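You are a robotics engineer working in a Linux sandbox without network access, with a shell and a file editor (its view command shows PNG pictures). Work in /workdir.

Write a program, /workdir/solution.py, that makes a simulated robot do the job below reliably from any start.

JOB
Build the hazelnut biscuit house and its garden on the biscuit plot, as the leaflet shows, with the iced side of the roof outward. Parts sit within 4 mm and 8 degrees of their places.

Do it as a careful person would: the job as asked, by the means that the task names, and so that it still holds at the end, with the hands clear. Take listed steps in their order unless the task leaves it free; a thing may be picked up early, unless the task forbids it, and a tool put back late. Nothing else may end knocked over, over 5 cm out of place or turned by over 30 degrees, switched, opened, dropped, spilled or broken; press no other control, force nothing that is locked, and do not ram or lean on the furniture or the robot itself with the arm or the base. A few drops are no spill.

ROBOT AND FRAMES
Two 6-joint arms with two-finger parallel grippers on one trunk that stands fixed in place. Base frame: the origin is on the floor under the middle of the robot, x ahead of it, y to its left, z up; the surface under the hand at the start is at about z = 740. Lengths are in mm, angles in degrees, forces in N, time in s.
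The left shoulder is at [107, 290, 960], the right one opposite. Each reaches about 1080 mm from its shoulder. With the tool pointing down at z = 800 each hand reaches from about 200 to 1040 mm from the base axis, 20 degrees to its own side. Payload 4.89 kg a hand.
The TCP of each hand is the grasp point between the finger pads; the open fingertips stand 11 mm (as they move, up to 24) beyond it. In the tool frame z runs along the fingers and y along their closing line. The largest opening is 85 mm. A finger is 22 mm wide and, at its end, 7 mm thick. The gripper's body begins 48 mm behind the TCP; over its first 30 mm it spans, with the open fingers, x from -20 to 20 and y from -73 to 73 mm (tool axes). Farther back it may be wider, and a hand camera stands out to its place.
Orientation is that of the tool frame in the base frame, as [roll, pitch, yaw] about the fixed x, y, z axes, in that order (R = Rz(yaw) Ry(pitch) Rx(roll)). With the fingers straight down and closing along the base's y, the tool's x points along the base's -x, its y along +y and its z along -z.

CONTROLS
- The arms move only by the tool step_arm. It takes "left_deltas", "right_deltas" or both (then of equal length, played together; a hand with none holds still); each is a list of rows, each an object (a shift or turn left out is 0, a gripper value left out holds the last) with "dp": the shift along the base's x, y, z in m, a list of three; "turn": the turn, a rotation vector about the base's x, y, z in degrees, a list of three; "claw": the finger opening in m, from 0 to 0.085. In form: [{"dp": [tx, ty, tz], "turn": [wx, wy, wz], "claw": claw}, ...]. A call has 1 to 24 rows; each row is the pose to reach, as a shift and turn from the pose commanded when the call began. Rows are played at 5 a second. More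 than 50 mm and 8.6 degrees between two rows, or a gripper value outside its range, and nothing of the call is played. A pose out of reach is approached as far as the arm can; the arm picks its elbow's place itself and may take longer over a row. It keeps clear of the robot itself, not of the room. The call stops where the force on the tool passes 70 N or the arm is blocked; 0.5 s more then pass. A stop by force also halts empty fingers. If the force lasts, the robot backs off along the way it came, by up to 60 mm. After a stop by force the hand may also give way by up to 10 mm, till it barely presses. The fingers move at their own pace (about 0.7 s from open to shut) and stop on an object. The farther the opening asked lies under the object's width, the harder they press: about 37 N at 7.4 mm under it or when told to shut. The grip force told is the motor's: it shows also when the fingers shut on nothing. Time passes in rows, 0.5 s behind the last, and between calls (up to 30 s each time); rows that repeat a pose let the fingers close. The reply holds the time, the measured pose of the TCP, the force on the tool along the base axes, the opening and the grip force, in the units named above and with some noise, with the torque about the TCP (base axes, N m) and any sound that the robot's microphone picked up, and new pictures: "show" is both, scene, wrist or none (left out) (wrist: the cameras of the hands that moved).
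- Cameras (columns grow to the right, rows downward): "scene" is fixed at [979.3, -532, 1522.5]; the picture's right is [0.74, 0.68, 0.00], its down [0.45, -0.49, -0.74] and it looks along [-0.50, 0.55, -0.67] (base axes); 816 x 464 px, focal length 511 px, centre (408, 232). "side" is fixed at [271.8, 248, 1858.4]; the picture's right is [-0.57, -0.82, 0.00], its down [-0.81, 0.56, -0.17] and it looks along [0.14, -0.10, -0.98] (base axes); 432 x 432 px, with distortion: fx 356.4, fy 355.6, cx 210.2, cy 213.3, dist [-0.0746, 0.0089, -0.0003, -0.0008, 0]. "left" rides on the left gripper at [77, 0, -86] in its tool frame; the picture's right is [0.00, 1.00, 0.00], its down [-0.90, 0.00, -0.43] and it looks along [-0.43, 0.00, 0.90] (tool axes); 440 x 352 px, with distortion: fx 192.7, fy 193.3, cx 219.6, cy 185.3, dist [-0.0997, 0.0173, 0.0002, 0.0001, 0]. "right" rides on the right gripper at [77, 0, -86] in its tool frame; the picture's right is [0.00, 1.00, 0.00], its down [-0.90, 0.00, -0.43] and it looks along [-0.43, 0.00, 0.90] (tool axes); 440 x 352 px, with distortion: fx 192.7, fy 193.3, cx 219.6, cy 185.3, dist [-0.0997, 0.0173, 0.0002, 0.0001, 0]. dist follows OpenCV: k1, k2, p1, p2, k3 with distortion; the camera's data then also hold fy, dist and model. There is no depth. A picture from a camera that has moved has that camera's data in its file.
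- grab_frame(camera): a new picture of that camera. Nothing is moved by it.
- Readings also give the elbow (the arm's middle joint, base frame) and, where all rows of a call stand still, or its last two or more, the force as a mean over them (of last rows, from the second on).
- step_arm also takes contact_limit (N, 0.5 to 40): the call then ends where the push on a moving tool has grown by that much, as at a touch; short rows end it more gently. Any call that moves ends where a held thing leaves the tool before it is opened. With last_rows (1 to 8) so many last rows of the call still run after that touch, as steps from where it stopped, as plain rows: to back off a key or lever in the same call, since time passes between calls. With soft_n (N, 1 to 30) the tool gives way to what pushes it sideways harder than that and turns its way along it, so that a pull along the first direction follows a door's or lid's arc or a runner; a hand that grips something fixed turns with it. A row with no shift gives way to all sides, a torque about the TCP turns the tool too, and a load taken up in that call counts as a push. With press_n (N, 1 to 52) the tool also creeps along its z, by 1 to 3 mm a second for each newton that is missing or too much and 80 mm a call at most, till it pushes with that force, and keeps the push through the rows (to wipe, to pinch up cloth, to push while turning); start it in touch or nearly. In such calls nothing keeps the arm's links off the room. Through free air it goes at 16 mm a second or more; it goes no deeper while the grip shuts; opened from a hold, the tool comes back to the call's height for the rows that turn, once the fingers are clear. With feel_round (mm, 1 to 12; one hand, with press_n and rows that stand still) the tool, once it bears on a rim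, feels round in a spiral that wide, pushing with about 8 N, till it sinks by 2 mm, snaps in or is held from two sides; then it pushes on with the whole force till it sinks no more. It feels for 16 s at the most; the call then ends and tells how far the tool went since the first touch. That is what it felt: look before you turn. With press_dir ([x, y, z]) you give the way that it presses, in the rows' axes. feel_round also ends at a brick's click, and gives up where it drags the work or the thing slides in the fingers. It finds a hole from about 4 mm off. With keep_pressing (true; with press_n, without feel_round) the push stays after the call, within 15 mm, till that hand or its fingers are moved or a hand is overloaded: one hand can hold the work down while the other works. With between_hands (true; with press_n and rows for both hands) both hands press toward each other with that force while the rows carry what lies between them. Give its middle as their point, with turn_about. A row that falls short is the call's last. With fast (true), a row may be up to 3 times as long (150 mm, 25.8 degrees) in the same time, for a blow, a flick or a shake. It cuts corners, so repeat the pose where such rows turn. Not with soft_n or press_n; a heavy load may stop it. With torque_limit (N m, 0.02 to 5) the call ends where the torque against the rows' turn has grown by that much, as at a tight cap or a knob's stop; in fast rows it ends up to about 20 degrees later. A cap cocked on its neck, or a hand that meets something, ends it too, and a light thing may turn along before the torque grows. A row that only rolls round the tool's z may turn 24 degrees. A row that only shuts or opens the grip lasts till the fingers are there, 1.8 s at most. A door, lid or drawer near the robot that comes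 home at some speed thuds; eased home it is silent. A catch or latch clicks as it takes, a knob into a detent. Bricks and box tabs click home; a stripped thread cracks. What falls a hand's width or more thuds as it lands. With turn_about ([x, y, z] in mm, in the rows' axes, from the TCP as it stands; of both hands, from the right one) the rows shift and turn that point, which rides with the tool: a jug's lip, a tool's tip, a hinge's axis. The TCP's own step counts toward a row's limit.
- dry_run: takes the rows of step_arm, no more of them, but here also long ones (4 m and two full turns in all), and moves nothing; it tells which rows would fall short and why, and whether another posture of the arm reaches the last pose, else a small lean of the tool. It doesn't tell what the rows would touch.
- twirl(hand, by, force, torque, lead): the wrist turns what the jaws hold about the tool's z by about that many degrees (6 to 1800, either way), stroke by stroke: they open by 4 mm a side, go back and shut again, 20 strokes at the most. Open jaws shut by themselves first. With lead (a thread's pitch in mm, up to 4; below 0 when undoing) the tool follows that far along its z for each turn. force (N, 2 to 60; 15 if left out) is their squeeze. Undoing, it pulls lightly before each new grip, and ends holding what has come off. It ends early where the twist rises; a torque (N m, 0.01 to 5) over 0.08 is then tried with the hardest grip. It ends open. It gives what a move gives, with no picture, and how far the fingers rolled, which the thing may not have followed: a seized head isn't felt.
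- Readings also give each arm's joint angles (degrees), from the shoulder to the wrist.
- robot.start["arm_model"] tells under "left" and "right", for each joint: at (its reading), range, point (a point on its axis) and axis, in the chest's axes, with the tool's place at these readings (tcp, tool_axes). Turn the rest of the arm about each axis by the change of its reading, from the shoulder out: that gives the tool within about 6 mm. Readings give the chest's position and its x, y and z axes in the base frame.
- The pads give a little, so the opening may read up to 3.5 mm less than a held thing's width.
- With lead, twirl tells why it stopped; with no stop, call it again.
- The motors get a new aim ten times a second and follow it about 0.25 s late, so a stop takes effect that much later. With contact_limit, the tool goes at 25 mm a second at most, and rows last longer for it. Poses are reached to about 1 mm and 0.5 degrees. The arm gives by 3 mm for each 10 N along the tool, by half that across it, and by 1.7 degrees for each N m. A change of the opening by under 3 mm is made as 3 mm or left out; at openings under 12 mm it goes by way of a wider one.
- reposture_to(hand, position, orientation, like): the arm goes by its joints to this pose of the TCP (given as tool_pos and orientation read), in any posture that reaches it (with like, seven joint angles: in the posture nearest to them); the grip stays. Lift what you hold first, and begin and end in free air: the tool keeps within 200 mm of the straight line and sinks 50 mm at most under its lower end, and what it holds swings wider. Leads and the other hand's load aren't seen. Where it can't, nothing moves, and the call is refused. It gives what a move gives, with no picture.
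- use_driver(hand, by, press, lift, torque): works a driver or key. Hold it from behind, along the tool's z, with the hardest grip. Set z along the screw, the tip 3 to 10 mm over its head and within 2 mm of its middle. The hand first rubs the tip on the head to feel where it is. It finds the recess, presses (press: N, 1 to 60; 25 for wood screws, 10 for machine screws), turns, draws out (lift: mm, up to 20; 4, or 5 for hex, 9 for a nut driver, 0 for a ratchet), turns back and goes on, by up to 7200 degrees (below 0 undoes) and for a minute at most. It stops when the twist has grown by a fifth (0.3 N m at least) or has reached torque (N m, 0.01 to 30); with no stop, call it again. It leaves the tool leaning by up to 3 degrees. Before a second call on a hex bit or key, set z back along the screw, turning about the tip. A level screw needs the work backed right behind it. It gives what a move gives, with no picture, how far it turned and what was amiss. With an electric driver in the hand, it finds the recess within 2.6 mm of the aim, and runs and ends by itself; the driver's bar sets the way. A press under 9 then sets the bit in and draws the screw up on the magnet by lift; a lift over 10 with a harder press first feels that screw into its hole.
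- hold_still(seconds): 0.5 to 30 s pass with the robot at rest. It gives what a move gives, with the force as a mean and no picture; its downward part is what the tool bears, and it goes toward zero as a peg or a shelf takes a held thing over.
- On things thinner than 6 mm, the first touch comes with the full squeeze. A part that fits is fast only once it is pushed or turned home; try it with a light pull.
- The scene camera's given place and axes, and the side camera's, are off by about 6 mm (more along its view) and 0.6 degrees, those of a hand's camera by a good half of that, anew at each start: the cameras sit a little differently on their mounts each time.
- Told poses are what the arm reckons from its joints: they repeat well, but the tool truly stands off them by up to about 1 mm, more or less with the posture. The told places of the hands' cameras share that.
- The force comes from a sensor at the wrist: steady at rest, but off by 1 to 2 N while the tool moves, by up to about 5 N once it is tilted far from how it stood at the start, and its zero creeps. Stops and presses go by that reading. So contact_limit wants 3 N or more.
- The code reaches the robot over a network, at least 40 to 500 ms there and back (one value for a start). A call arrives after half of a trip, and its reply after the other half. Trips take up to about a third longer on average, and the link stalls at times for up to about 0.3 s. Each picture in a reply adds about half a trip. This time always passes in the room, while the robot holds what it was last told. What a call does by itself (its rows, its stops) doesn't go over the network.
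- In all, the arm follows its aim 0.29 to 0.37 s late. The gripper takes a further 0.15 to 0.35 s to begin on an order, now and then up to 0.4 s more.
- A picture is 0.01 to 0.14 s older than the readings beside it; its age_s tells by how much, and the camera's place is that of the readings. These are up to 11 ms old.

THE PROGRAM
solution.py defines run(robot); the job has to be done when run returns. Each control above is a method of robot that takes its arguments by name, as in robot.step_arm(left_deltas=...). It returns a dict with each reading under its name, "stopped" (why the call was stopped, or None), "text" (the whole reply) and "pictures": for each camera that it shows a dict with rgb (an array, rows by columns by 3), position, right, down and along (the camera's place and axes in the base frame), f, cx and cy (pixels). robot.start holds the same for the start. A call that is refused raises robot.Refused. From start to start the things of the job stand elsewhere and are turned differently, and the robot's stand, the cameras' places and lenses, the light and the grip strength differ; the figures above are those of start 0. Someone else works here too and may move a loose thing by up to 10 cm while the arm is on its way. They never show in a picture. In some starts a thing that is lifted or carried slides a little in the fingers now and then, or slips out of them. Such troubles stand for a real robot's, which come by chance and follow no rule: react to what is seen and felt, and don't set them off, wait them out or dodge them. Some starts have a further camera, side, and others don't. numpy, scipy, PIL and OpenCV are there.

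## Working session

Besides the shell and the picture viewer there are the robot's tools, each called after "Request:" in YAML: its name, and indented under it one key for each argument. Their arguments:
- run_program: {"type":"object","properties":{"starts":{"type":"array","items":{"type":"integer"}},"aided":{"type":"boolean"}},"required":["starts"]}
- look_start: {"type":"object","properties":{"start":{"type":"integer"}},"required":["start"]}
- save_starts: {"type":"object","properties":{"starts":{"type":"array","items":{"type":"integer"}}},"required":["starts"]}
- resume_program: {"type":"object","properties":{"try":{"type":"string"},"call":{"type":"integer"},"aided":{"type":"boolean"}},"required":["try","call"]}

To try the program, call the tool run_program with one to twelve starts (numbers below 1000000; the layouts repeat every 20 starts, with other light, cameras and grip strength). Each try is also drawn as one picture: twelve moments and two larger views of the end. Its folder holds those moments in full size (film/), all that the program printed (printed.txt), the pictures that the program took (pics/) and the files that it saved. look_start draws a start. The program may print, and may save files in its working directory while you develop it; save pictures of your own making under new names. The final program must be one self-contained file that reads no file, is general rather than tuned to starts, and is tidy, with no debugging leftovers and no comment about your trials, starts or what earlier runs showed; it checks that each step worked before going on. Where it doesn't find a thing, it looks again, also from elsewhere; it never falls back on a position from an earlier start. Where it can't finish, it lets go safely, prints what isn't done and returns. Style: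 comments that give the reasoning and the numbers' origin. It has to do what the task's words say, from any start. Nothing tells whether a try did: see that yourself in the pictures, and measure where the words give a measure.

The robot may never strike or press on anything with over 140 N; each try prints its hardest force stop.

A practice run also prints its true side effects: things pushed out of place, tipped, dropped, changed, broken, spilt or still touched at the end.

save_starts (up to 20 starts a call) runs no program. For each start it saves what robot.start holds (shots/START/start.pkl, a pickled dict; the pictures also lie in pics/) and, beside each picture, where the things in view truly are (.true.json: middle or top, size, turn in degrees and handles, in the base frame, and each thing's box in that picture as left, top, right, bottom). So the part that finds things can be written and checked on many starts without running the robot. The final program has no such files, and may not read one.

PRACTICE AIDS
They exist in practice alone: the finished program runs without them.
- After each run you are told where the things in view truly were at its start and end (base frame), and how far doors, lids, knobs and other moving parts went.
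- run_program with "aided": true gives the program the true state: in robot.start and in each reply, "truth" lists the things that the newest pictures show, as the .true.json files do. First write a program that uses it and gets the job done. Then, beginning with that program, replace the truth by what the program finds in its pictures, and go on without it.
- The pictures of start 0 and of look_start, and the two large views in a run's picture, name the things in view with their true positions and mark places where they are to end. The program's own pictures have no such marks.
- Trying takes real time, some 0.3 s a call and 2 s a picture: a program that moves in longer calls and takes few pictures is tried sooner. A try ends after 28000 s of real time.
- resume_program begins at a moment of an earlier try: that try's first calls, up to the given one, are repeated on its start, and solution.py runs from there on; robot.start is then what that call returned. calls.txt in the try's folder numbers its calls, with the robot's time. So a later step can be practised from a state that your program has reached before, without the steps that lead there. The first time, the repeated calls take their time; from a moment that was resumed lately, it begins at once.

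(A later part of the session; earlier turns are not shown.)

Request:
run_program:
  starts: [520,522,523,526,529,532,533,538]

```text
start 520: the program ran to its end; ended at 2831 s after 1316 calls; force stops 0; side effects: none; picture: runs/049_start520/film.png
truly, at the start (base frame, mm): biscuit plot middle [512.0, -42.0, 750.0], turned 179.0 degrees; biscuit wall middle [382.0, -300.0, 785.0], turned -87.0 degrees; window gable middle [637.0, -285.0, 808.0], turned -87.0 degrees; roof panel middle [535.0, -291.0, 796.0], turned 70.0 degrees; fir tree foot middle [578.0, 338.0, 775.0], turned -91.0 degrees; fir tree crown middle [629.0, 336.0, 786.0], turned -91.0 degrees; gate post middle [426.0, 371.0, 776.0], turned -91.0 degrees; biscuit wall middle [433.0, -297.0, 785.0], turned -87.0 degrees; doorway gable middle [586.0, -288.0, 808.0], turned -87.0 degrees; roof panel middle [484.0, -294.0, 796.0], turned 70.0 degrees; fir tree foot middle [576.0, 238.0, 775.0], turned -91.0 degrees; fir tree crown middle [627.0, 236.0, 786.0], turned -91.0 degrees; gate post middle [375.0, 373.0, 776.0], turned -91.0 degrees; biscuit fence middle [527.0, 339.0, 768.0], turned -91.0 degrees; biscuit fence middle [525.0, 239.0, 768.0], turned -91.0 degrees; biscuit fence middle [476.0, 340.0, 768.0], turned -91.0 degrees
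truly, at the end (base frame, mm): biscuit plot middle [512.0, -43.0, 750.0], turned 179.0 degrees; biscuit wall middle [559.0, -58.0, 788.0], turned -91.0 degrees; window gable middle [511.0, -104.0, 820.0], turned 0.0 degrees; roof panel middle [551.0, -59.0, 846.0], turned 179.0 degrees; fir tree foot middle [623.0, -104.0, 779.0], turned 179.0 degrees; fir tree crown middle [399.0, -101.0, 798.0], turned -91.0 degrees; gate post middle [539.0, 57.0, 778.0], turned -90.0 degrees; biscuit wall middle [463.0, -58.0, 788.0], turned -91.0 degrees; doorway gable middle [513.0, -12.0, 819.0], turned 0.0 degrees; roof panel middle [474.0, -57.0, 846.0], turned -1.0 degrees; fir tree foot middle [400.0, -101.0, 779.0], turned 179.0 degrees; fir tree crown middle [624.0, -104.0, 798.0], turned -91.0 degrees; gate post middle [487.0, 57.0, 778.0], turned -104.0 degrees; biscuit fence middle [644.0, -9.0, 771.0], turned -91.0 degrees; biscuit fence middle [598.0, 57.0, 771.0], turned 179.0 degrees; biscuit fence middle [380.0, -6.0, 771.0], turned -91.0 degrees
The house and its garden are built.

start 522: the program ran to its end; ended at 3781 s after 1954 calls; force stops 0; side effects: none; picture: runs/049_start522/film.png
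truly, at the start (base frame, mm): biscuit plot middle [635.0, -74.0, 750.0], turned 90.0 degrees; biscuit wall middle [469.0, -351.0, 785.0], turned -89.0 degrees; window gable middle [724.0, -347.0, 808.0], turned -89.0 degrees; roof panel middle [622.0, -349.0, 796.0], turned 68.0 degrees; fir tree foot middle [675.0, 285.0, 775.0], turned -90.0 degrees; fir tree crown middle [726.0, 285.0, 786.0], turned -90.0 degrees; gate post middle [522.0, 315.0, 776.0], turned -90.0 degrees; biscuit wall middle [520.0, -350.0, 785.0], turned -89.0 degrees; doorway gable middle [673.0, -348.0, 808.0], turned -89.0 degrees; roof panel middle [571.0, -349.0, 796.0], turned 68.0 degrees; fir tree foot middle [675.0, 185.0, 775.0], turned -90.0 degrees; fir tree crown middle [726.0, 185.0, 786.0], turned -90.0 degrees; gate post middle [471.0, 315.0, 776.0], turned -90.0 degrees; biscuit fence middle [624.0, 285.0, 768.0], turned -90.0 degrees; biscuit fence middle [624.0, 185.0, 768.0], turned -90.0 degrees; biscuit fence middle [573.0, 285.0, 768.0], turned -90.0 degrees
truly, at the end (base frame, mm): biscuit plot middle [635.0, -74.0, 750.0], turned 90.0 degrees; biscuit wall middle [620.0, -122.0, 788.0], turned 0.0 degrees; window gable middle [575.0, -75.0, 820.0], turned -90.0 degrees; roof panel middle [621.0, -114.0, 847.0], turned 90.0 degrees; fir tree foot middle [574.0, -185.0, 779.0], turned -90.0 degrees; fir tree crown middle [576.0, 38.0, 798.0], turned 179.0 degrees; gate post middle [735.0, -101.0, 778.0], turned -90.0 degrees; biscuit wall middle [621.0, -27.0, 788.0], turned 0.0 degrees; doorway gable middle [667.0, -75.0, 820.0], turned -90.0 degrees; roof panel middle [621.0, -37.0, 847.0], turned -90.0 degrees; fir tree foot middle [575.0, 38.0, 779.0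], turned -90.0 degrees; fir tree crown middle [574.0, -186.0, 798.0], turned 179.0 degrees; gate post middle [735.0, -49.0, 778.0], turned -90.0 degrees; biscuit fence middle [669.0, -206.0, 771.0], turned 0.0 degrees; biscuit fence middle [670.0, 57.0, 771.0], turned 0.0 degrees; biscuit fence middle [736.0, 10.0, 771.0], turned -90.0 degrees
The house and its garden are built.

start 523: the program ran to its end; ended at 762 s after 521 calls; force stops 0; side effects: none; picture: runs/049_start523/film.png
truly, at the start (base frame, mm): biscuit plot middle [515.0, -68.0, 750.0], turned -97.0 degrees; biscuit wall middle [370.0, -409.0, 785.0], turned -82.0 degrees; window gable middle [623.0, -375.0, 808.0], turned -82.0 degrees; roof panel middle [521.0, -389.0, 796.0], turned 74.0 degrees; fir tree foot middle [575.0, 285.0, 775.0], turned -90.0 degrees; fir tree crown middle [626.0, 285.0, 786.0], turned -90.0 degrees; gate post middle [422.0, 315.0, 776.0], turned -90.0 degrees; biscuit wall middle [420.0, -402.0, 785.0], turned -82.0 degrees; doorway gable middle [572.0, -382.0, 808.0], turned -82.0 degrees; roof panel middle [471.0, -395.0, 796.0], turned 74.0 degrees; fir tree foot middle [575.0, 185.0, 775.0], turned -90.0 degrees; fir tree crown middle [626.0, 185.0, 786.0], turned -90.0 degrees; gate post middle [371.0, 315.0, 776.0], turned -90.0 degrees; biscuit fence middle [524.0, 285.0, 768.0], turned -90.0 degrees; biscuit fence middle [524.0, 185.0, 768.0], turned -90.0 degrees; biscuit fence middle [473.0, 285.0, 768.0], turned -90.0 degrees
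truly, at the end (base frame, mm): biscuit plot middle [515.0, -68.0, 750.0], turned -97.0 degrees; biscuit wall middle [369.0, -409.0, 785.0], turned -82.0 degrees; window gable middle [622.0, -375.0, 808.0], turned -82.0 degrees; roof panel middle [521.0, -389.0, 796.0], turned 74.0 degrees; fir tree foot middle [575.0, 285.0, 775.0], turned -90.0 degrees; fir tree crown middle [626.0, 285.0, 786.0], turned -90.0 degrees; gate post middle [422.0, 315.0, 776.0], turned -90.0 degrees; biscuit wall middle [420.0, -402.0, 785.0], turned -82.0 degrees; doorway gable middle [572.0, -382.0, 808.0], turned -82.0 degrees; roof panel middle [471.0, -395.0, 796.0], turned 74.0 degrees; fir tree foot middle [575.0, 185.0, 775.0], turned -90.0 degrees; fir tree crown middle [626.0, 185.0, 786.0], turned -90.0 degrees; gate post middle [371.0, 315.0, 776.0], turned -90.0 degrees; biscuit fence middle [524.0, 285.0, 768.0], turned -90.0 degrees; biscuit fence middle [524.0, 185.0, 768.0], turned -90.0 degrees; biscuit fence middle [473.0, 285.0, 768.0], turned -90.0 degrees
Not done: door, chimney, left fir foot, right fir foot, left fir crown, right fir crown, left side fence, right side fence, left front fence, right front fence, left gate post, right gate post.
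given up ['left wall', 'right wall']

start 526: the program ran to its end; ended at 2663 s after 1550 calls; force stops 0; side effects: house ridge on the floor; picture: runs/049_start526/film.png
truly, at the start (base frame, mm): biscuit plot middle [497.0, 46.0, 750.0], turned -11.0 degrees; biscuit wall middle [371.0, -248.0, 785.0], turned -86.0 degrees; window gable middle [625.0, -231.0, 808.0], turned -86.0 degrees; roof panel middle [524.0, -238.0, 796.0], turned 71.0 degrees; fir tree foot middle [583.0, 387.0, 775.0], turned -94.0 degrees; fir tree crown middle [634.0, 383.0, 786.0], turned -94.0 degrees; gate post middle [432.0, 428.0, 776.0], turned -94.0 degrees; biscuit wall middle [422.0, -245.0, 785.0], turned -86.0 degrees; doorway gable middle [574.0, -234.0, 808.0], turned -86.0 degrees; roof panel middle [473.0, -241.0, 796.0], turned 71.0 degrees; fir tree foot middle [575.0, 287.0, 775.0], turned -94.0 degrees; fir tree crown middle [626.0, 283.0, 786.0], turned -94.0 degrees; gate post middle [382.0, 432.0, 776.0], turned -94.0 degrees; biscuit fence middle [532.0, 391.0, 768.0], turned -94.0 degrees; biscuit fence middle [525.0, 291.0, 768.0], turned -94.0 degrees; biscuit fence middle [481.0, 394.0, 768.0], turned -94.0 degrees
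truly, at the end (base frame, mm): biscuit plot middle [497.0, 46.0, 750.0], turned -11.0 degrees; biscuit wall middle [452.0, 70.0, 788.0], turned -101.0 degrees; window gable middle [508.0, 106.0, 820.0], turned -11.0 degrees; roof panel middle [537.0, 54.0, 847.0], turned 169.0 degrees; fir tree foot middle [399.0, 127.0, 779.0], turned -11.0 degrees; fir tree crown middle [399.0, 126.0, 798.0], turned -101.0 degrees; gate post middle [453.0, -47.0, 778.0], turned -101.0 degrees; biscuit wall middle [547.0, 52.0, 788.0], turned -101.0 degrees; doorway gable middle [490.0, 16.0, 820.0], turned -11.0 degrees; roof panel middle [461.0, 68.0, 847.0], turned 169.0 degrees; fir tree foot middle [619.0, 84.0, 779.0], turned -11.0 degrees; fir tree crown middle [619.0, 84.0, 798.0], turned -101.0 degrees; gate post middle [504.0, -56.0, 778.0], turned -66.0 degrees; biscuit fence middle [620.0, -12.0, 771.0], turned -101.0 degrees; biscuit fence middle [561.0, -68.0, 771.0], turned -11.0 degrees; biscuit fence middle [362.0, 37.0, 771.0], turned -101.0 degrees
The house and its garden are built.
given up ['ridge roll']

start 529: the program ran to its end; ended at 953 s after 1084 calls; force stops 0; side effects: none; picture: runs/049_start529/film.png
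truly, at the start (base frame, mm): biscuit plot middle [498.0, -70.0, 750.0], turned -90.0 degrees; biscuit wall middle [369.0, -391.0, 785.0], turned -89.0 degrees; window gable middle [624.0, -385.0, 808.0], turned -89.0 degrees; roof panel middle [522.0, -387.0, 796.0], turned 68.0 degrees; fir tree foot middle [574.0, 285.0, 775.0], turned -90.0 degrees; fir tree crown middle [625.0, 285.0, 786.0], turned -90.0 degrees; gate post middle [421.0, 315.0, 776.0], turned -90.0 degrees; biscuit wall middle [420.0, -389.0, 785.0], turned -89.0 degrees; doorway gable middle [573.0, -386.0, 808.0], turned -89.0 degrees; roof panel middle [471.0, -388.0, 796.0], turned 68.0 degrees; fir tree foot middle [574.0, 185.0, 775.0], turned -90.0 degrees; fir tree crown middle [625.0, 185.0, 786.0], turned -90.0 degrees; gate post middle [370.0, 315.0, 776.0], turned -90.0 degrees; biscuit fence middle [523.0, 285.0, 768.0], turned -90.0 degrees; biscuit fence middle [523.0, 185.0, 768.0], turned -90.0 degrees; biscuit fence middle [472.0, 285.0, 768.0], turned -90.0 degrees
truly, at the end (base frame, mm): biscuit plot middle [498.0, -70.0, 750.0], turned -90.0 degrees; biscuit wall middle [512.0, -22.0, 788.0], turned 0.0 degrees; window gable middle [558.0, -70.0, 820.0], turned -90.0 degrees; roof panel middle [522.0, -387.0, 796.0], turned 40.0 degrees; fir tree foot middle [574.0, 285.0, 775.0], turned -90.0 degrees; fir tree crown middle [625.0, 285.0, 786.0], turned -90.0 degrees; gate post middle [421.0, 315.0, 776.0], turned -90.0 degrees; biscuit wall middle [512.0, -118.0, 788.0], turned 0.0 degrees; doorway gable middle [467.0, -70.0, 820.0], turned -90.0 degrees; roof panel middle [471.0, -388.0, 796.0], turned 40.0 degrees; fir tree foot middle [574.0, 185.0, 775.0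], turned -90.0 degrees; fir tree crown middle [625.0, 185.0, 786.0], turned -90.0 degrees; gate post middle [370.0, 315.0, 776.0], turned -90.0 degrees; biscuit fence middle [523.0, 285.0, 768.0], turned -90.0 degrees; biscuit fence middle [523.0, 185.0, 768.0], turned -90.0 degrees; biscuit fence middle [472.0, 285.0, 768.0], turned -90.0 degrees
Not done: right roof panel, chimney, left fir foot, right fir foot, left fir crown, right fir crown, left side fence, right side fence, left front fence, right front fence, left gate post, right gate post.
given up ['door', 'left roof panel']

start 532: the program ran to its end; ended at 5605 s after 2310 calls; force stops 0; side effects: house roof1 on the floor; picture: runs/049_start532/film.png
truly, at the start (base frame, mm): biscuit plot middle [667.0, -44.0, 750.0], turned 177.0 degrees; biscuit wall middle [518.0, -385.0, 785.0], turned -87.0 degrees; window gable middle [772.0, -370.0, 808.0], turned -87.0 degrees; roof panel middle [670.0, -376.0, 796.0], turned 70.0 degrees; fir tree foot middle [725.0, 285.0, 775.0], turned -90.0 degrees; fir tree crown middle [776.0, 285.0, 786.0], turned -90.0 degrees; gate post middle [572.0, 315.0, 776.0], turned -90.0 degrees; biscuit wall middle [569.0, -382.0, 785.0], turned -87.0 degrees; doorway gable middle [721.0, -373.0, 808.0], turned -87.0 degrees; roof panel middle [619.0, -379.0, 796.0], turned 70.0 degrees; fir tree foot middle [725.0, 185.0, 775.0], turned -90.0 degrees; fir tree crown middle [776.0, 185.0, 786.0], turned -90.0 degrees; gate post middle [521.0, 315.0, 776.0], turned -90.0 degrees; biscuit fence middle [674.0, 285.0, 768.0], turned -90.0 degrees; biscuit fence middle [674.0, 185.0, 768.0], turned -90.0 degrees; biscuit fence middle [623.0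, 285.0, 768.0], turned -90.0 degrees
truly, at the end (base frame, mm): biscuit plot middle [667.0, -44.0, 750.0], turned 177.0 degrees; biscuit wall middle [714.0, -61.0, 788.0], turned -93.0 degrees; window gable middle [665.0, -105.0, 820.0], turned -3.0 degrees; roof panel middle [704.0, -61.0, 846.0], turned 178.0 degrees; fir tree foot middle [776.0, -109.0, 779.0], turned -4.0 degrees; fir tree crown middle [776.0, -110.0, 798.0], turned -94.0 degrees; gate post middle [646.0, 57.0, 778.0], turned -156.0 degrees; biscuit wall middle [618.0, -56.0, 788.0], turned -92.0 degrees; doorway gable middle [668.0, -13.0, 820.0], turned -3.0 degrees; roof panel middle [357.0, 27.0, 3.0], turned 114.0 degrees; fir tree foot middle [552.0, -98.0, 779.0], turned 177.0 degrees; fir tree crown middle [552.0, -97.0, 798.0], turned -93.0 degrees; gate post middle [699.0, 55.0, 778.0], turned -93.0 degrees; biscuit fence middle [802.0, -16.0, 771.0], turned -93.0 degrees; biscuit fence middle [757.0, 52.0, 771.0], turned 177.0 degrees; biscuit fence middle [537.0, -3.0, 771.0], turned -93.0 degrees
The house and its garden are built.
given up ['right roof panel']

start 533: the program ran to its end; ended at 5451 s after 2433 calls; force stops 0; side effects: house wall0 on the floor; picture: runs/049_start533/film.png
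truly, at the start (base frame, mm): biscuit plot middle [613.0, -87.0, 750.0], turned -89.0 degrees; biscuit wall middle [471.0, -348.0, 785.0], turned -90.0 degrees; window gable middle [726.0, -348.0, 808.0], turned -90.0 degrees; roof panel middle [624.0, -348.0, 796.0], turned 67.0 degrees; fir tree foot middle [673.0, 284.0, 775.0], turned -88.0 degrees; fir tree crown middle [724.0, 286.0, 786.0], turned -88.0 degrees; gate post middle [519.0, 308.0, 776.0], turned -88.0 degrees; biscuit wall middle [522.0, -348.0, 785.0], turned -90.0 degrees; doorway gable middle [675.0, -348.0, 808.0], turned -90.0 degrees; roof panel middle [573.0, -348.0, 796.0], turned 67.0 degrees; fir tree foot middle [677.0, 184.0, 775.0], turned -88.0 degrees; fir tree crown middle [728.0, 186.0, 786.0], turned -88.0 degrees; gate post middle [468.0, 306.0, 776.0], turned -88.0 degrees; biscuit fence middle [622.0, 282.0, 768.0], turned -88.0 degrees; biscuit fence middle [626.0, 182.0, 768.0], turned -88.0 degrees; biscuit fence middle [571.0, 280.0, 768.0], turned -88.0 degrees
truly, at the end (base frame, mm): biscuit plot middle [614.0, -87.0, 750.0], turned -89.0 degrees; biscuit wall middle [274.0, -329.0, 3.0], turned -103.0 degrees; window gable middle [729.0, -348.0, 808.0], turned -90.0 degrees; roof panel middle [627.0, -348.0, 796.0], turned 48.0 degrees; fir tree foot middle [671.0, 26.0, 779.0], turned -89.0 degrees; fir tree crown middle [670.0, 26.0, 798.0], turned 1.0 degrees; gate post middle [513.0, -63.0, 778.0], turned -134.0 degrees; biscuit wall middle [628.0, -38.0, 788.0], turned -179.0 degrees; doorway gable middle [678.0, -348.0, 808.0], turned -90.0 degrees; roof panel middle [576.0, -348.0, 796.0], turned 48.0 degrees; fir tree foot middle [675.0, -198.0,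 779.0], turned -89.0 degrees; fir tree crown middle [674.0, -198.0, 798.0], turned 1.0 degrees; gate post middle [514.0, -115.0, 778.0], turned -89.0 degrees; biscuit fence middle [516.0, -173.0, 771.0], turned 91.0 degrees; biscuit fence middle [581.0, -220.0, 771.0], turned -179.0 degrees; biscuit fence middle [513.0, -5.0, 771.0], turned 91.0 degrees
The house and its garden are built.
given up ['right wall']

start 538: the program ran to its end; ended at 4668 s after 2068 calls; force stops 0; side effects: none; picture: runs/049_start538/film.png
truly, at the start (base frame, mm): biscuit plot middle [489.0, 23.0, 750.0], turned 88.0 degrees; biscuit wall middle [432.0, -260.0, 785.0], turned -91.0 degrees; window gable middle [687.0, -262.0, 808.0], turned -91.0 degrees; roof panel middle [585.0, -261.0, 796.0], turned 66.0 degrees; fir tree foot middle [625.0, 385.0, 775.0], turned -90.0 degrees; fir tree crown middle [676.0, 385.0, 786.0], turned -90.0 degrees; gate post middle [472.0, 415.0, 776.0], turned -90.0 degrees; biscuit wall middle [483.0, -261.0, 785.0], turned -91.0 degrees; doorway gable middle [636.0, -262.0, 808.0], turned -91.0 degrees; roof panel middle [534.0, -261.0, 796.0], turned 66.0 degrees; fir tree foot middle [625.0, 285.0, 775.0], turned -90.0 degrees; fir tree crown middle [676.0, 285.0, 786.0], turned -90.0 degrees; gate post middle [421.0, 415.0, 776.0], turned -90.0 degrees; biscuit fence middle [574.0, 385.0, 768.0], turned -90.0 degrees; biscuit fence middle [574.0, 285.0, 768.0], turned -90.0 degrees; biscuit fence middle [523.0, 385.0, 768.0], turned -90.0 degrees
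truly, at the end (base frame, mm): biscuit plot middle [488.0, 56.0, 750.0], turned 89.0 degrees; biscuit wall middle [471.0, 7.0, 788.0], turned -1.0 degrees; window gable middle [426.0, 56.0, 820.0], turned 89.0 degrees; roof panel middle [473.0, 93.0, 847.0], turned -91.0 degrees; fir tree foot middle [426.0, -56.0, 779.0], turned 89.0 degrees; fir tree crown middle [426.0, -55.0, 798.0], turned 179.0 degrees; gate post middle [587.0, 27.0, 778.0], turned -85.0 degrees; biscuit wall middle [474.0, 103.0, 788.0], turned -1.0 degrees; doorway gable middle [519.0, 54.0, 820.0], turned -91.0 degrees; roof panel middle [471.0, 16.0, 847.0], turned -91.0 degrees; fir tree foot middle [430.0, 168.0, 779.0], turned -91.0 degrees; fir tree crown middle [430.0, 168.0, 798.0], turned -1.0 degrees; gate post middle [588.0, 79.0, 778.0], turned -93.0 degrees; biscuit fence middle [586.0, -31.0, 771.0], turned -91.0 degrees; biscuit fence middle [589.0, 139.0, 771.0], turned -91.0 degrees; biscuit fence middle [519.0, -77.0, 771.0], turned -2.0 degrees
The house and its garden are built.
```

```bash
cd /workdir/dev; python notes.py '049*' | grep -v ":$" | cut -c1-600
```

```text
049_start520
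192 doorway gable: DROP@bring F36(z763 y1.0) Rl78.3/-0.5, The left wall AMISS The doorway gable AMISS F55(z766 y1.0) F65(z763 y1.0)
628 left wall: RELOC F77(z763 y1.0) Rr65.0/0.,
974 doorway gable: Rl78.3/0.5, NOGRIP may not lie as it was seen F96(z763 y1.0) Rl78.3/-0.5, SLIP F108(z763 y1.0) Rl50.0/0.,
1485 window gable: DROP@bring F127(z820 y0.0)
1725 left roof panel: DROP@bring F149(z767 y0.9)
1973 ridge roll: DROP@bring F172(z761 y0.7)
2677 right gate post: DROP@ins F242(z778 y0.0) The house and its garden are built
049_start522
117 right wall: DROP@bring F32(z797 y0.0)
261 doorway gable: DROP@ins F50(z819 y0.0)
534 chimney: DROP@bring F87(z825 y0.0)
721 right fir foot: DROP@lift F109(z776 y0.2)
853 left fir crown: DROP@bring F126(z757 y0.9) R0
990 right fir crown:+ had to be slid to a better spot F141(z757 y0.9) Rl76.0/-0.5, SLIP F153(z757 y0.9) Rl76.0/-0.7, SLIP F165(z757 y0.9) may not lie as it was seen F175(z757 y0.9) Rl76.0/-0.7, NOGRIP Rr76.0/-0.5, NOROOM R0 had to be slid to a better spot F189(z757 y0.9) may not lie as it was seen F199(z757 y0.9) R0 had to be slid to a better spot F209(z757 y0.9) R0 had to be slid to a better spot F219(z758 y0.9) R0 had to be slid to a better spot F229(z757 y0.9) may not lie as it was seen F239(z757 y0.9) R0 had to be slid to a better spot F249(z757 y0.9) R0 had to be slid to a better spot F25
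3000 left side fence: DROP@bring F334(z758 y0.9) Rl60.0/0.,
3215 right side fence: DROP@bring F354(z743 y1.0) Rl60.0/0.,
3452 left front fence: DROP@bring F383(z768 y0.2)
3707 right gate post: The house and its garden are built
049_start523
69 left wall: GONE NF++ GIVEN UP left wall
455 right wall: GONE NF+ arm fell short+ GIVEN UP right wall , , left fir , right fir , left fir , right fir , left side , right side , left front , right front , left gate , right gate
049_start526
73 left wall: DROP@ins F28(z788 y0.0)
156 right wall: DROP@ins F41(z788 y0.0)
312 window gable: DROP@lift F58(z808 y0.0)
463 door: DROP@bring F75(z778 y0.0) Rr7.0/0., The door AMISS F92(z782 y0.1) Rr7.0/0.,
807 left roof panel: DROP@bring F111(z765 y1.0) Rr17.6/0.5,
1036 ridge roll: DROP@bring NF++ GIVEN UP ridge roll
1715 right fir foot: DROP@bring F253(z788 y0.0)
1932 left side fence: DROP@bring F280(z767 y0.0)
2249 right front fence: DROP@bring F319(z780 y0.0)
2461 right gate post: DROP@bring F341(z777 y0.0) The house and its garden are built
049_start529
135 right wall: DROP@ins F34(z788 y0.0)
233 doorway gable: DROP@lift F46(z807 y0.2)
406 window gable: DROP@ins F64(z819 y0.0)
494 door: DROP@bring F76(z774 y0.0) arm fell short+ may not lie as it was seen arm fell short++ GIVEN UP door
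658 left roof panel: there is no view of+++++++++++++++++++++++ GIVEN UP left roof panel arm fell short++ right panel, , left fir , right fir , left fir , right fir , left side , right side , left front , right front , left gate , right gate
049_start532
80 left wall: DROP@bring F27(z764 y1.0) Rr65.0/0.,
369 doorway gable: DROP@bring F53(z810 y0.5)
521 window gable: DROP@bring F70(z820 y0.1)
806 right roof panel: DROP@ins NF++ GIVEN UP right roof panel
1236 chimney: DROP@bring NF F186(z771 y1.0) Rr18.0/0.,
1519 left fir foot: DROP@bring F202(z788 y0.0)
1776 right fir crown: DROP@bring F230(z799 y0.0)
1982 right side fence: DROP@bring F252(z751 y1.0) Rl41.0/0.,
2225 left front fence: DROP@bring F271(z752 y1.0) Rl41.0/-0.5,
2493 left gate post: DROP@bring F295(z746 y1.0) R0 had to be slid to a better spot F305(z746 y1.0) R0 had to be slid to a better spot F315(z746 y1.0) may not lie as it was seen F325(z746 y1.0) R0 had to be slid to a better spot F335(z746 y1.0) R0 had to be slid to a better spot F345(z746 y1.0) R0 had to be slid to a better spot F355(z746 y0.9) may not lie as it was seen F365(z746 y1.0) R0 had to be slid to a better spot F375(z746 y1.0) R0 had to be slid to a better spot F385(z746 y1.0) R0 had to be slid to a better spot F395(z746 y1.0) may not lie as it was seen F405(z746 y0.6) R0 had to be sl
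5196 right gate post:+ had to be slid to a better spot F513(z746 y0.3) R0 had to be slid to a better spot F519(z747 y0.8) Rl12.0/0., The house and its garden are built
049_start533
69 left wall: DROP@bring F27(z748 y1.0) R0
217 right wall:+ had to be slid to a better spot F43(z747 y1.0) Rr65.0/0.5, NOGRIP Rr65.0/-0.5, NOGRIP may not lie as it was seen F57(z746 y1.0) R0 had to be slid to a better spot F67(z746 y1.0) Rr65.0/0., NOGRIP Rr65.0/0., GONE NF F117(z773 y0.0) may not lie as it was seen F127(z770 y0.0) R0 NOHOLD as it lies F137(z770 y0.0) R0 NOHOLD as it lies F147(z771 y0.0) R0 NOHOLD as it lies F157(z770 y0.0) may not lie as it was seen NF F177(z769 y0.0) R0 NOHOLD as it lies F187(z769 y0.0) R0 NOHOLD as it lies F197(z770 y0.0) R0 NOHOLD as it lies F207(z770 y0.0) may not lie as it was seen NF F249(z769 y
3564 door: DROP@bring F368(z749 y1.0) Rl28.0/0., NOGRIP Rl28.0/0., NOGRIP may not lie as it was seen F382(z749 y1.0) Rl28.0/0.,
4002 chimney: DROP@bring F401(z768 y1.0) Rr18.0/0.,
4208 right fir foot: DROP@ins F426(z778 y0.0)
4296 left fir crown: The left fir crown AMISS F441(z799 y0.0)
4440 left side fence: DROP@bring F458(z743 y1.0) Rl60.0/0., NOGRIP SLIP F472(z743 y1.0) Rl60.0/0.,
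4880 left front fence: DROP@bring F498(z751 y1.0) Rl41.0/0.,
5092 right front fence: DROP@bring F518(z743 y1.0) Rl60.0/0.,
5370 right gate post: The house and its garden are built
049_start538
163 right wall: DROP@bring F33(z785 y0.1)
468 window gable: DROP@bring F55(z756 y1.0) Rr54.5/-0.5,
767 left roof panel: DROP@bring F79(z772 y0.9) Rr17.6/-0.5, SLIP F91(z769 y0.9) Rr17.6/-0.5, SLIP F103(z773 y0.9) may not lie as it was seen F113(z773 y0.9) Rr17.6/-0.5, plot was not where it should be F133(z756 y1.0) Rr17.6/0.5, out of reach F147(z757 y0.9) Rr17.6/0.5, MET may not lie as it was seen F159(z757 y0.9) Rr17.6/-0.5, MET Rr83.2/0.5, GONE F173(z756 y1.0) Rr83.2/-0.5, MET may not lie as it was seen F185(z756 y1.0) Rr83.2/-0.5, MET Rr83.2/0.5, MET Rr17.6/0.5, MET may not lie as it was seen F201(z755 y1.0) Rr17.6/0.5,
2407 right roof panel: DROP@bring F222(z748 y1.0) Rr17.6/-0.5,
2804 left fir foot: DROP@bring F252(z764 y1.0) Rr42.0/0.,
3065 right fir foot: DROP@ins F272(z778 y0.0)
3174 left fir crown: DROP@bring F284(z786 y0.2)
3451 left side fence: DROP@lift F306(z767 y0.2) SLIP F318(z761 y1.0) Rl60.0/0.,
3951 left front fence: DROP@bring F343(z760 y0.0)
4218 left gate post: DROP@bring F365(z776 y0.0)
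4399 right gate post: SLIP F382(z776 y0.0) SLIP F395(z778 y0.0) The house and its garden are built
```

```bash
cd /workdir/dev; ls; wc -l parts/*; python notes.py '049*' 2>&1 | head -150
```

```text
AB1.pkl
all.py
b1.py
b2.py
b3.py
b4.py
ba.py
bs.py
c1.py
c2.py
c3.py
c4.py
cal.py
ch.py
ck.py
col.pkl
cs.py
cs0.out
cs1.out
door3.pkl
dv.py
e1.py
e2.py
e3.py
e4.py
e5.py
e6.py
e7.py
ex_grip.py
ex_move.py
ex_resume.py
extra.py
fc.py
fg.py
fill.pkl
fs.py
fs1.out
fs2.out
fsum.py
fv.py
gal.py
gal2.py
gal3.py
geo.py
gr.py
gr2.py
ho.py
lay.py
leaf.py
lg.sh
lib.py
m1.pkl
mk.sh
mm.pkl
mont.py
notes.py
o1.txt
o2.txt
ortho.py
parts
parts_bak_036
parts_bak_046
pf.py
pp.py
q1.pkl
rect.py
rs.py
show.py
sm.py
sub.py
t.py
t1.py
t10.py
t11.py
t12.py
t13.py
t2.py
t3.py
t4.py
t5.py
t6.py
t7.py
t8.out
t8.py
t8a.out
t8b.out
t9.py
t_ch.py
why.py
wrap.py
   291 parts/10_geo.py
   141 parts/20_see.py
   157 parts/25_fit.py
   118 parts/30_world.py
   260 parts/40_arm.py
   370 parts/50_plan.py
   122 parts/60_scene.py
   217 parts/65_search.py
    91 parts/70_move.py
   275 parts/75_look.py
   241 parts/78_choose.py
   362 parts/80_build.py
  2645 total
049_start520
92 left wall:
146 right wall:
192 doorway gable: DROP@bring F36(z763 y1.0) Rl78.3/-0.5, The left wall AMISS The doorway gable AMISS F55(z766 y1.0) F65(z763 y1.0)
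628 left wall: RELOC F77(z763 y1.0) Rr65.0/0.,
974 doorway gable: Rl78.3/0.5, NOGRIP may not lie as it was seen F96(z763 y1.0) Rl78.3/-0.5, SLIP F108(z763 y1.0) Rl50.0/0.,
1485 window gable: DROP@bring F127(z820 y0.0)
1673 door:
1725 left roof panel: DROP@bring F149(z767 y0.9)
1926 right roof panel:
1973 ridge roll: DROP@bring F172(z761 y0.7)
2128 chimney:
2181 left fir foot:
2238 right fir foot:
2286 left fir crown:
2337 right fir crown:
2391 left side fence:
2443 right side fence:
2507 left front fence:
2551 right front fence:
2616 left gate post:
2677 right gate post: DROP@ins F242(z778 y0.0) The house and its garden are built
049_start522
71 left wall:
117 right wall: DROP@bring F32(z797 y0.0)
261 doorway gable: DROP@ins F50(z819 y0.0)
329 window gable:
383 door:
422 left roof panel:
459 right roof panel:
497 ridge roll:
534 chimney: DROP@bring F87(z825 y0.0)
674 left fir foot:
721 right fir foot: DROP@lift F109(z776 y0.2)
853 left fir crown: DROP@bring F126(z757 y0.9) R0
990 right fir crown:+ had to be slid to a better spot F141(z757 y0.9) Rl76.0/-0.5, SLIP F153(z757 y0.9) Rl76.0/-0.7, SLIP F165(z757 y0.9) may not lie as it was seen F175(z757 y0.9) Rl76.0/-0.7, NOGRIP Rr76.0/-0.5, NOROOM R0 had to be slid to a better spot F189(z757 y0.9) may not lie as it was seen F199(z757 y0.9) R0 had to be slid to a better spot F209(z757 y0.9) R0 had to be slid to a better spot F219(z758 y0.9) R0 had to be slid to a better spot F229(z757 y0.9) may not lie as it was seen F239(z757 y0.9) R0 had to be slid to a better spot F249(z757 y0.9) R0 had to be slid to a better spot F258(z758 y0.9) Rl76.0/-0.7, NOGRIP may not lie as it was seen F269(z757 y0.9) R0 had to be slid to a better spot F278(z758 y0.9) R0 had to be slid to a better spot F287(z758 y0.9) R0 had to be slid to a better spot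 F296(z757 y0.9) may not lie as it was seen F305(z757 y0.9) Rl76.0/-0.7, The right fir crown AMISS F322(z799 y0.0)
3000 left side fence: DROP@bring F334(z758 y0.9) Rl60.0/0.,
3215 right side fence: DROP@bring F354(z743 y1.0) Rl60.0/0.,
3452 left front fence: DROP@bring F383(z768 y0.2)
3618 right front fence:
3658 left gate post:
3707 right gate post: The house and its garden are built
049_start523
69 left wall: GONE NF++ GIVEN UP left wall
455 right wall: GONE NF+ arm fell short+ GIVEN UP right wall , , left fir , right fir , left fir , right fir , left side , right side , left front , right front , left gate , right gate
049_start526
73 left wall: DROP@ins F28(z788 y0.0)
156 right wall: DROP@ins F41(z788 y0.0)
249 doorway gable:
312 window gable: DROP@lift F58(z808 y0.0)
463 door: DROP@bring F75(z778 y0.0) Rr7.0/0., The door AMISS F92(z782 y0.1) Rr7.0/0.,
807 left roof panel: DROP@bring F111(z765 y1.0) Rr17.6/0.5,
995 right roof panel:
1036 ridge roll: DROP@bring NF++ GIVEN UP ridge roll
1616 chimney:
1658 left fir foot:
1715 right fir foot: DROP@bring F253(z788 y0.0)
1848 left fir crown:
1890 right fir crown:
1932 left side fence: DROP@bring F280(z767 y0.0)
2114 right side fence:
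2202 left front fence:
2249 right front fence: DROP@bring F319(z780 y0.0)
2388 left gate post:
2461 right gate post: DROP@bring F341(z777 y0.0) The house and its garden are built
049_start529
79 left wall:
135 right wall: DROP@ins F34(z788 y0.0)
233 doorway gable: DROP@lift F46(z807 y0.2)
406 window gable: DROP@ins F64(z819 y0.0)
494 door: DROP@bring F76(z774 y0.0) arm fell short+ may not lie as it was seen arm fell short++ GIVEN UP door
658 left roof panel: there is no view of+++++++++++++++++++++++ GIVEN UP left roof panel arm fell short++ right panel, , left fir , right fir , left fir , right fir , left side , right side , left front , right front , left gate , right gate
049_start532
80 left wall: DROP@bring F27(z764 y1.0) Rr65.0/0.,
323 right wall:
369 doorway gable: DROP@bring F53(z810 y0.5)
521 window gable: DROP@bring F70(z820 y0.1)
688 door:
733 left roof panel:
806 right roof panel: DROP@ins NF++ GIVEN UP right roof panel
1236 chimney: DROP@bring NF F186(z771 y1.0) Rr18.0/0.,
1519 left fir foot: DROP@bring F202(z788 y0.0)
1661 right fir foot:
1724 left fir crown:
1776 right fir crown: DROP@bring F230(z799 y0.0)
1930 left side fence:
1982 right side fence: DROP@bring F252(z751 y1.0) Rl41.0/0.,
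2225 left front fence: DROP@bring F271(z752 y1.0) Rl41.0/-0.5,
2442 right front fence:
2493 left gate post: DROP@bring F295(z746 y1.0) R0 had to be slid to a better spot F305(z746 y1.0) R0 had to be slid to a better spot F315(z746 y1.0) may not lie as it was seen F325(z746 y1.0) R0 had to be slid to a better spot F335(z746 y1.0) R0 had to be slid to a better spot F345(z746 y1.0) R0 had to be slid to a better spot F355(z746 y0.9) may not lie as it was seen F365(z746 y1.0) R0 had to be slid to a better spot F375(z746 y1.0) R0 had to be slid to a better spot F385(z746 y1.0) R0 had to be slid to a better spot F395(z746 y1.0) may not lie as it was seen F405(z746 y0.6) R0 had to be slid to a better spot F415(z746 y0.8) R0 had to be slid to a better spot F425(z746 y1.0) R0 had to be slid to a better spot F435(z746 y1.0) may not lie as it was seen F445(z746 y1.0) R0 had to be slid to a better spot F455(z746 y1.0) R0 had to be slid to a better spot F465(z746 y1.0) R0 had to be slid to a better spot F472(z746 y0.3) may not lie as it was seen F480(z746 y1.0) R0 had to be slid to a better spot F488(z746 y0.7) R0 RELOC F499(z746 y0.3) R0
5196 right gate post:+ had to be slid to a better spot F513(z746 y0.3) R0 had to be slid to a better spot F519(z747 y0.8) Rl12.0/0., The house and its garden are built
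049_start533
69 left wall: DROP@bring F27(z748 y1.0) R0
217 right wall:+ had to be slid to a better spot F43(z747 y1.0) Rr65.0/0.5, NOGRIP Rr65.0/-0.5, NOGRIP may not lie as it was seen F57(z746 y1.0) R0 had to be slid to a better spot F67(z746 y1.0) Rr65.0/0., NOGRIP Rr65.0/0., GONE NF F117(z773 y0.0) may not lie as it was seen F127(z770 y0.0) R0 NOHOLD as it lies F137(z770 y0.0) R0 NOHOLD as it lies F147(z771 y0.0) R0 NOHOLD as it lies F157(z770 y0.0) may not lie as it was seen NF F177(z769 y0.0) R0 NOHOLD as it lies F187(z769 y0.0) R0 NOHOLD as it lies F197(z770 y0.0) R0 NOHOLD as it lies F207(z770 y0.0) may not lie as it was seen NF F249(z769 y0.0) R0 NOHOLD as it lies F259(z770 y0.0) R0 NOHOLD as it lies F269(z770 y0.0) R0 NOHOLD as it lies F279(z770 y0.0) may not lie as it was seen F289(z769 y0.0) R0 NOHOLD as it lies F299(z770 y0.0) R0 NOHOLD as it lies F309(z771 y0.0) R0 NOHOLD as it lies NF F346(z770 y0.0) may not lie as it was seen F356(z771 y0.0) GIVEN UP right wall
3564 door: DROP@bring F368(z749 y1.0) Rl28.0/0., NOGRIP Rl28.0/0., NOGRIP may not lie as it was seen F382(z749 y1.0) Rl28.0/0.,
4002 chimney: DROP@bring F401(z768 y1.0) Rr18.0/0.,
4173 left fir foot:
4208 right fir foot: DROP@ins F426(z778 y0.0)
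4296 left fir crown: The left fir crown AMISS F441(z799 y0.0)
4390 right fir crown:
4440 left side fence: DROP@bring F458(z743 y1.0) Rl60.0/0., NOGRIP SLIP F472(z743 y1.0) Rl60.0/0.,
4821 right side fence:
4880 left front fence: DROP@bring F498(z751 y1.0) Rl41.0/0.,
5092 right front fence: DROP@bring F518(z743 y1.0) Rl60.0/0.,
5311 left gate post:
5370 right gate post: The house and its garden are built
049_start538
97 left wall:
163 right wall: DROP@bring F33(z785 y0.1)
399 doorway gable:
468 window gable: DROP@bring F55(z756 y1.0) Rr54.5/-0.5,
703 door:
767 left roof panel: DROP@bring F79(z772 y0.9) Rr17.6/-0.5, SLIP F91(z769 y0.9) Rr17.6/-0.5, SLIP F103(z773 y0.9) may not lie as it was seen F113(z773 y0.9) Rr17.6/-0.5, plot was not where it should be F133(z756 y1.0) Rr17.6/0.5, out of reach F147(z757 y0.9) Rr17.6/0.5, MET may not lie as it was seen F159(z757 y0.9) Rr17.6/-0.5, MET Rr83.2/0.5, GONE F173(z756 y1.0) Rr83.2/-0.5, MET may not lie as it was seen F185(z756 y1.0) Rr83.2/-0.5, MET Rr83.2/0.5, MET Rr17.6/0.5, MET may not lie as it was seen F201(z755 y1.0) Rr17.6/0.5,
2407 right roof panel: DROP@bring F222(z748 y1.0) Rr17.6/-0.5,
2692 ridge roll:
2737 chimney:
2804 left fir foot: DROP@bring F252(z764 y1.0) Rr42.0/0.,
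3065 right fir foot: DROP@ins F272(z778 y0.0)
3174 left fir crown: DROP@bring F284(z786 y0.2)
3390 right fir crown:
3451 left side fence: DROP@lift F306(z767 y0.2) SLIP F318(z761 y1.0) Rl60.0/0.,
3882 right side fence:
3951 left front fence: DROP@bring F343(z760 y0.0)
4153 right front fence:
4218 left gate post: DROP@bring F365(z776 y0.0)
4399 right gate post: SLIP F382(z776 y0.0) SLIP F395(z778 y0.0) The house and its garden are built
```

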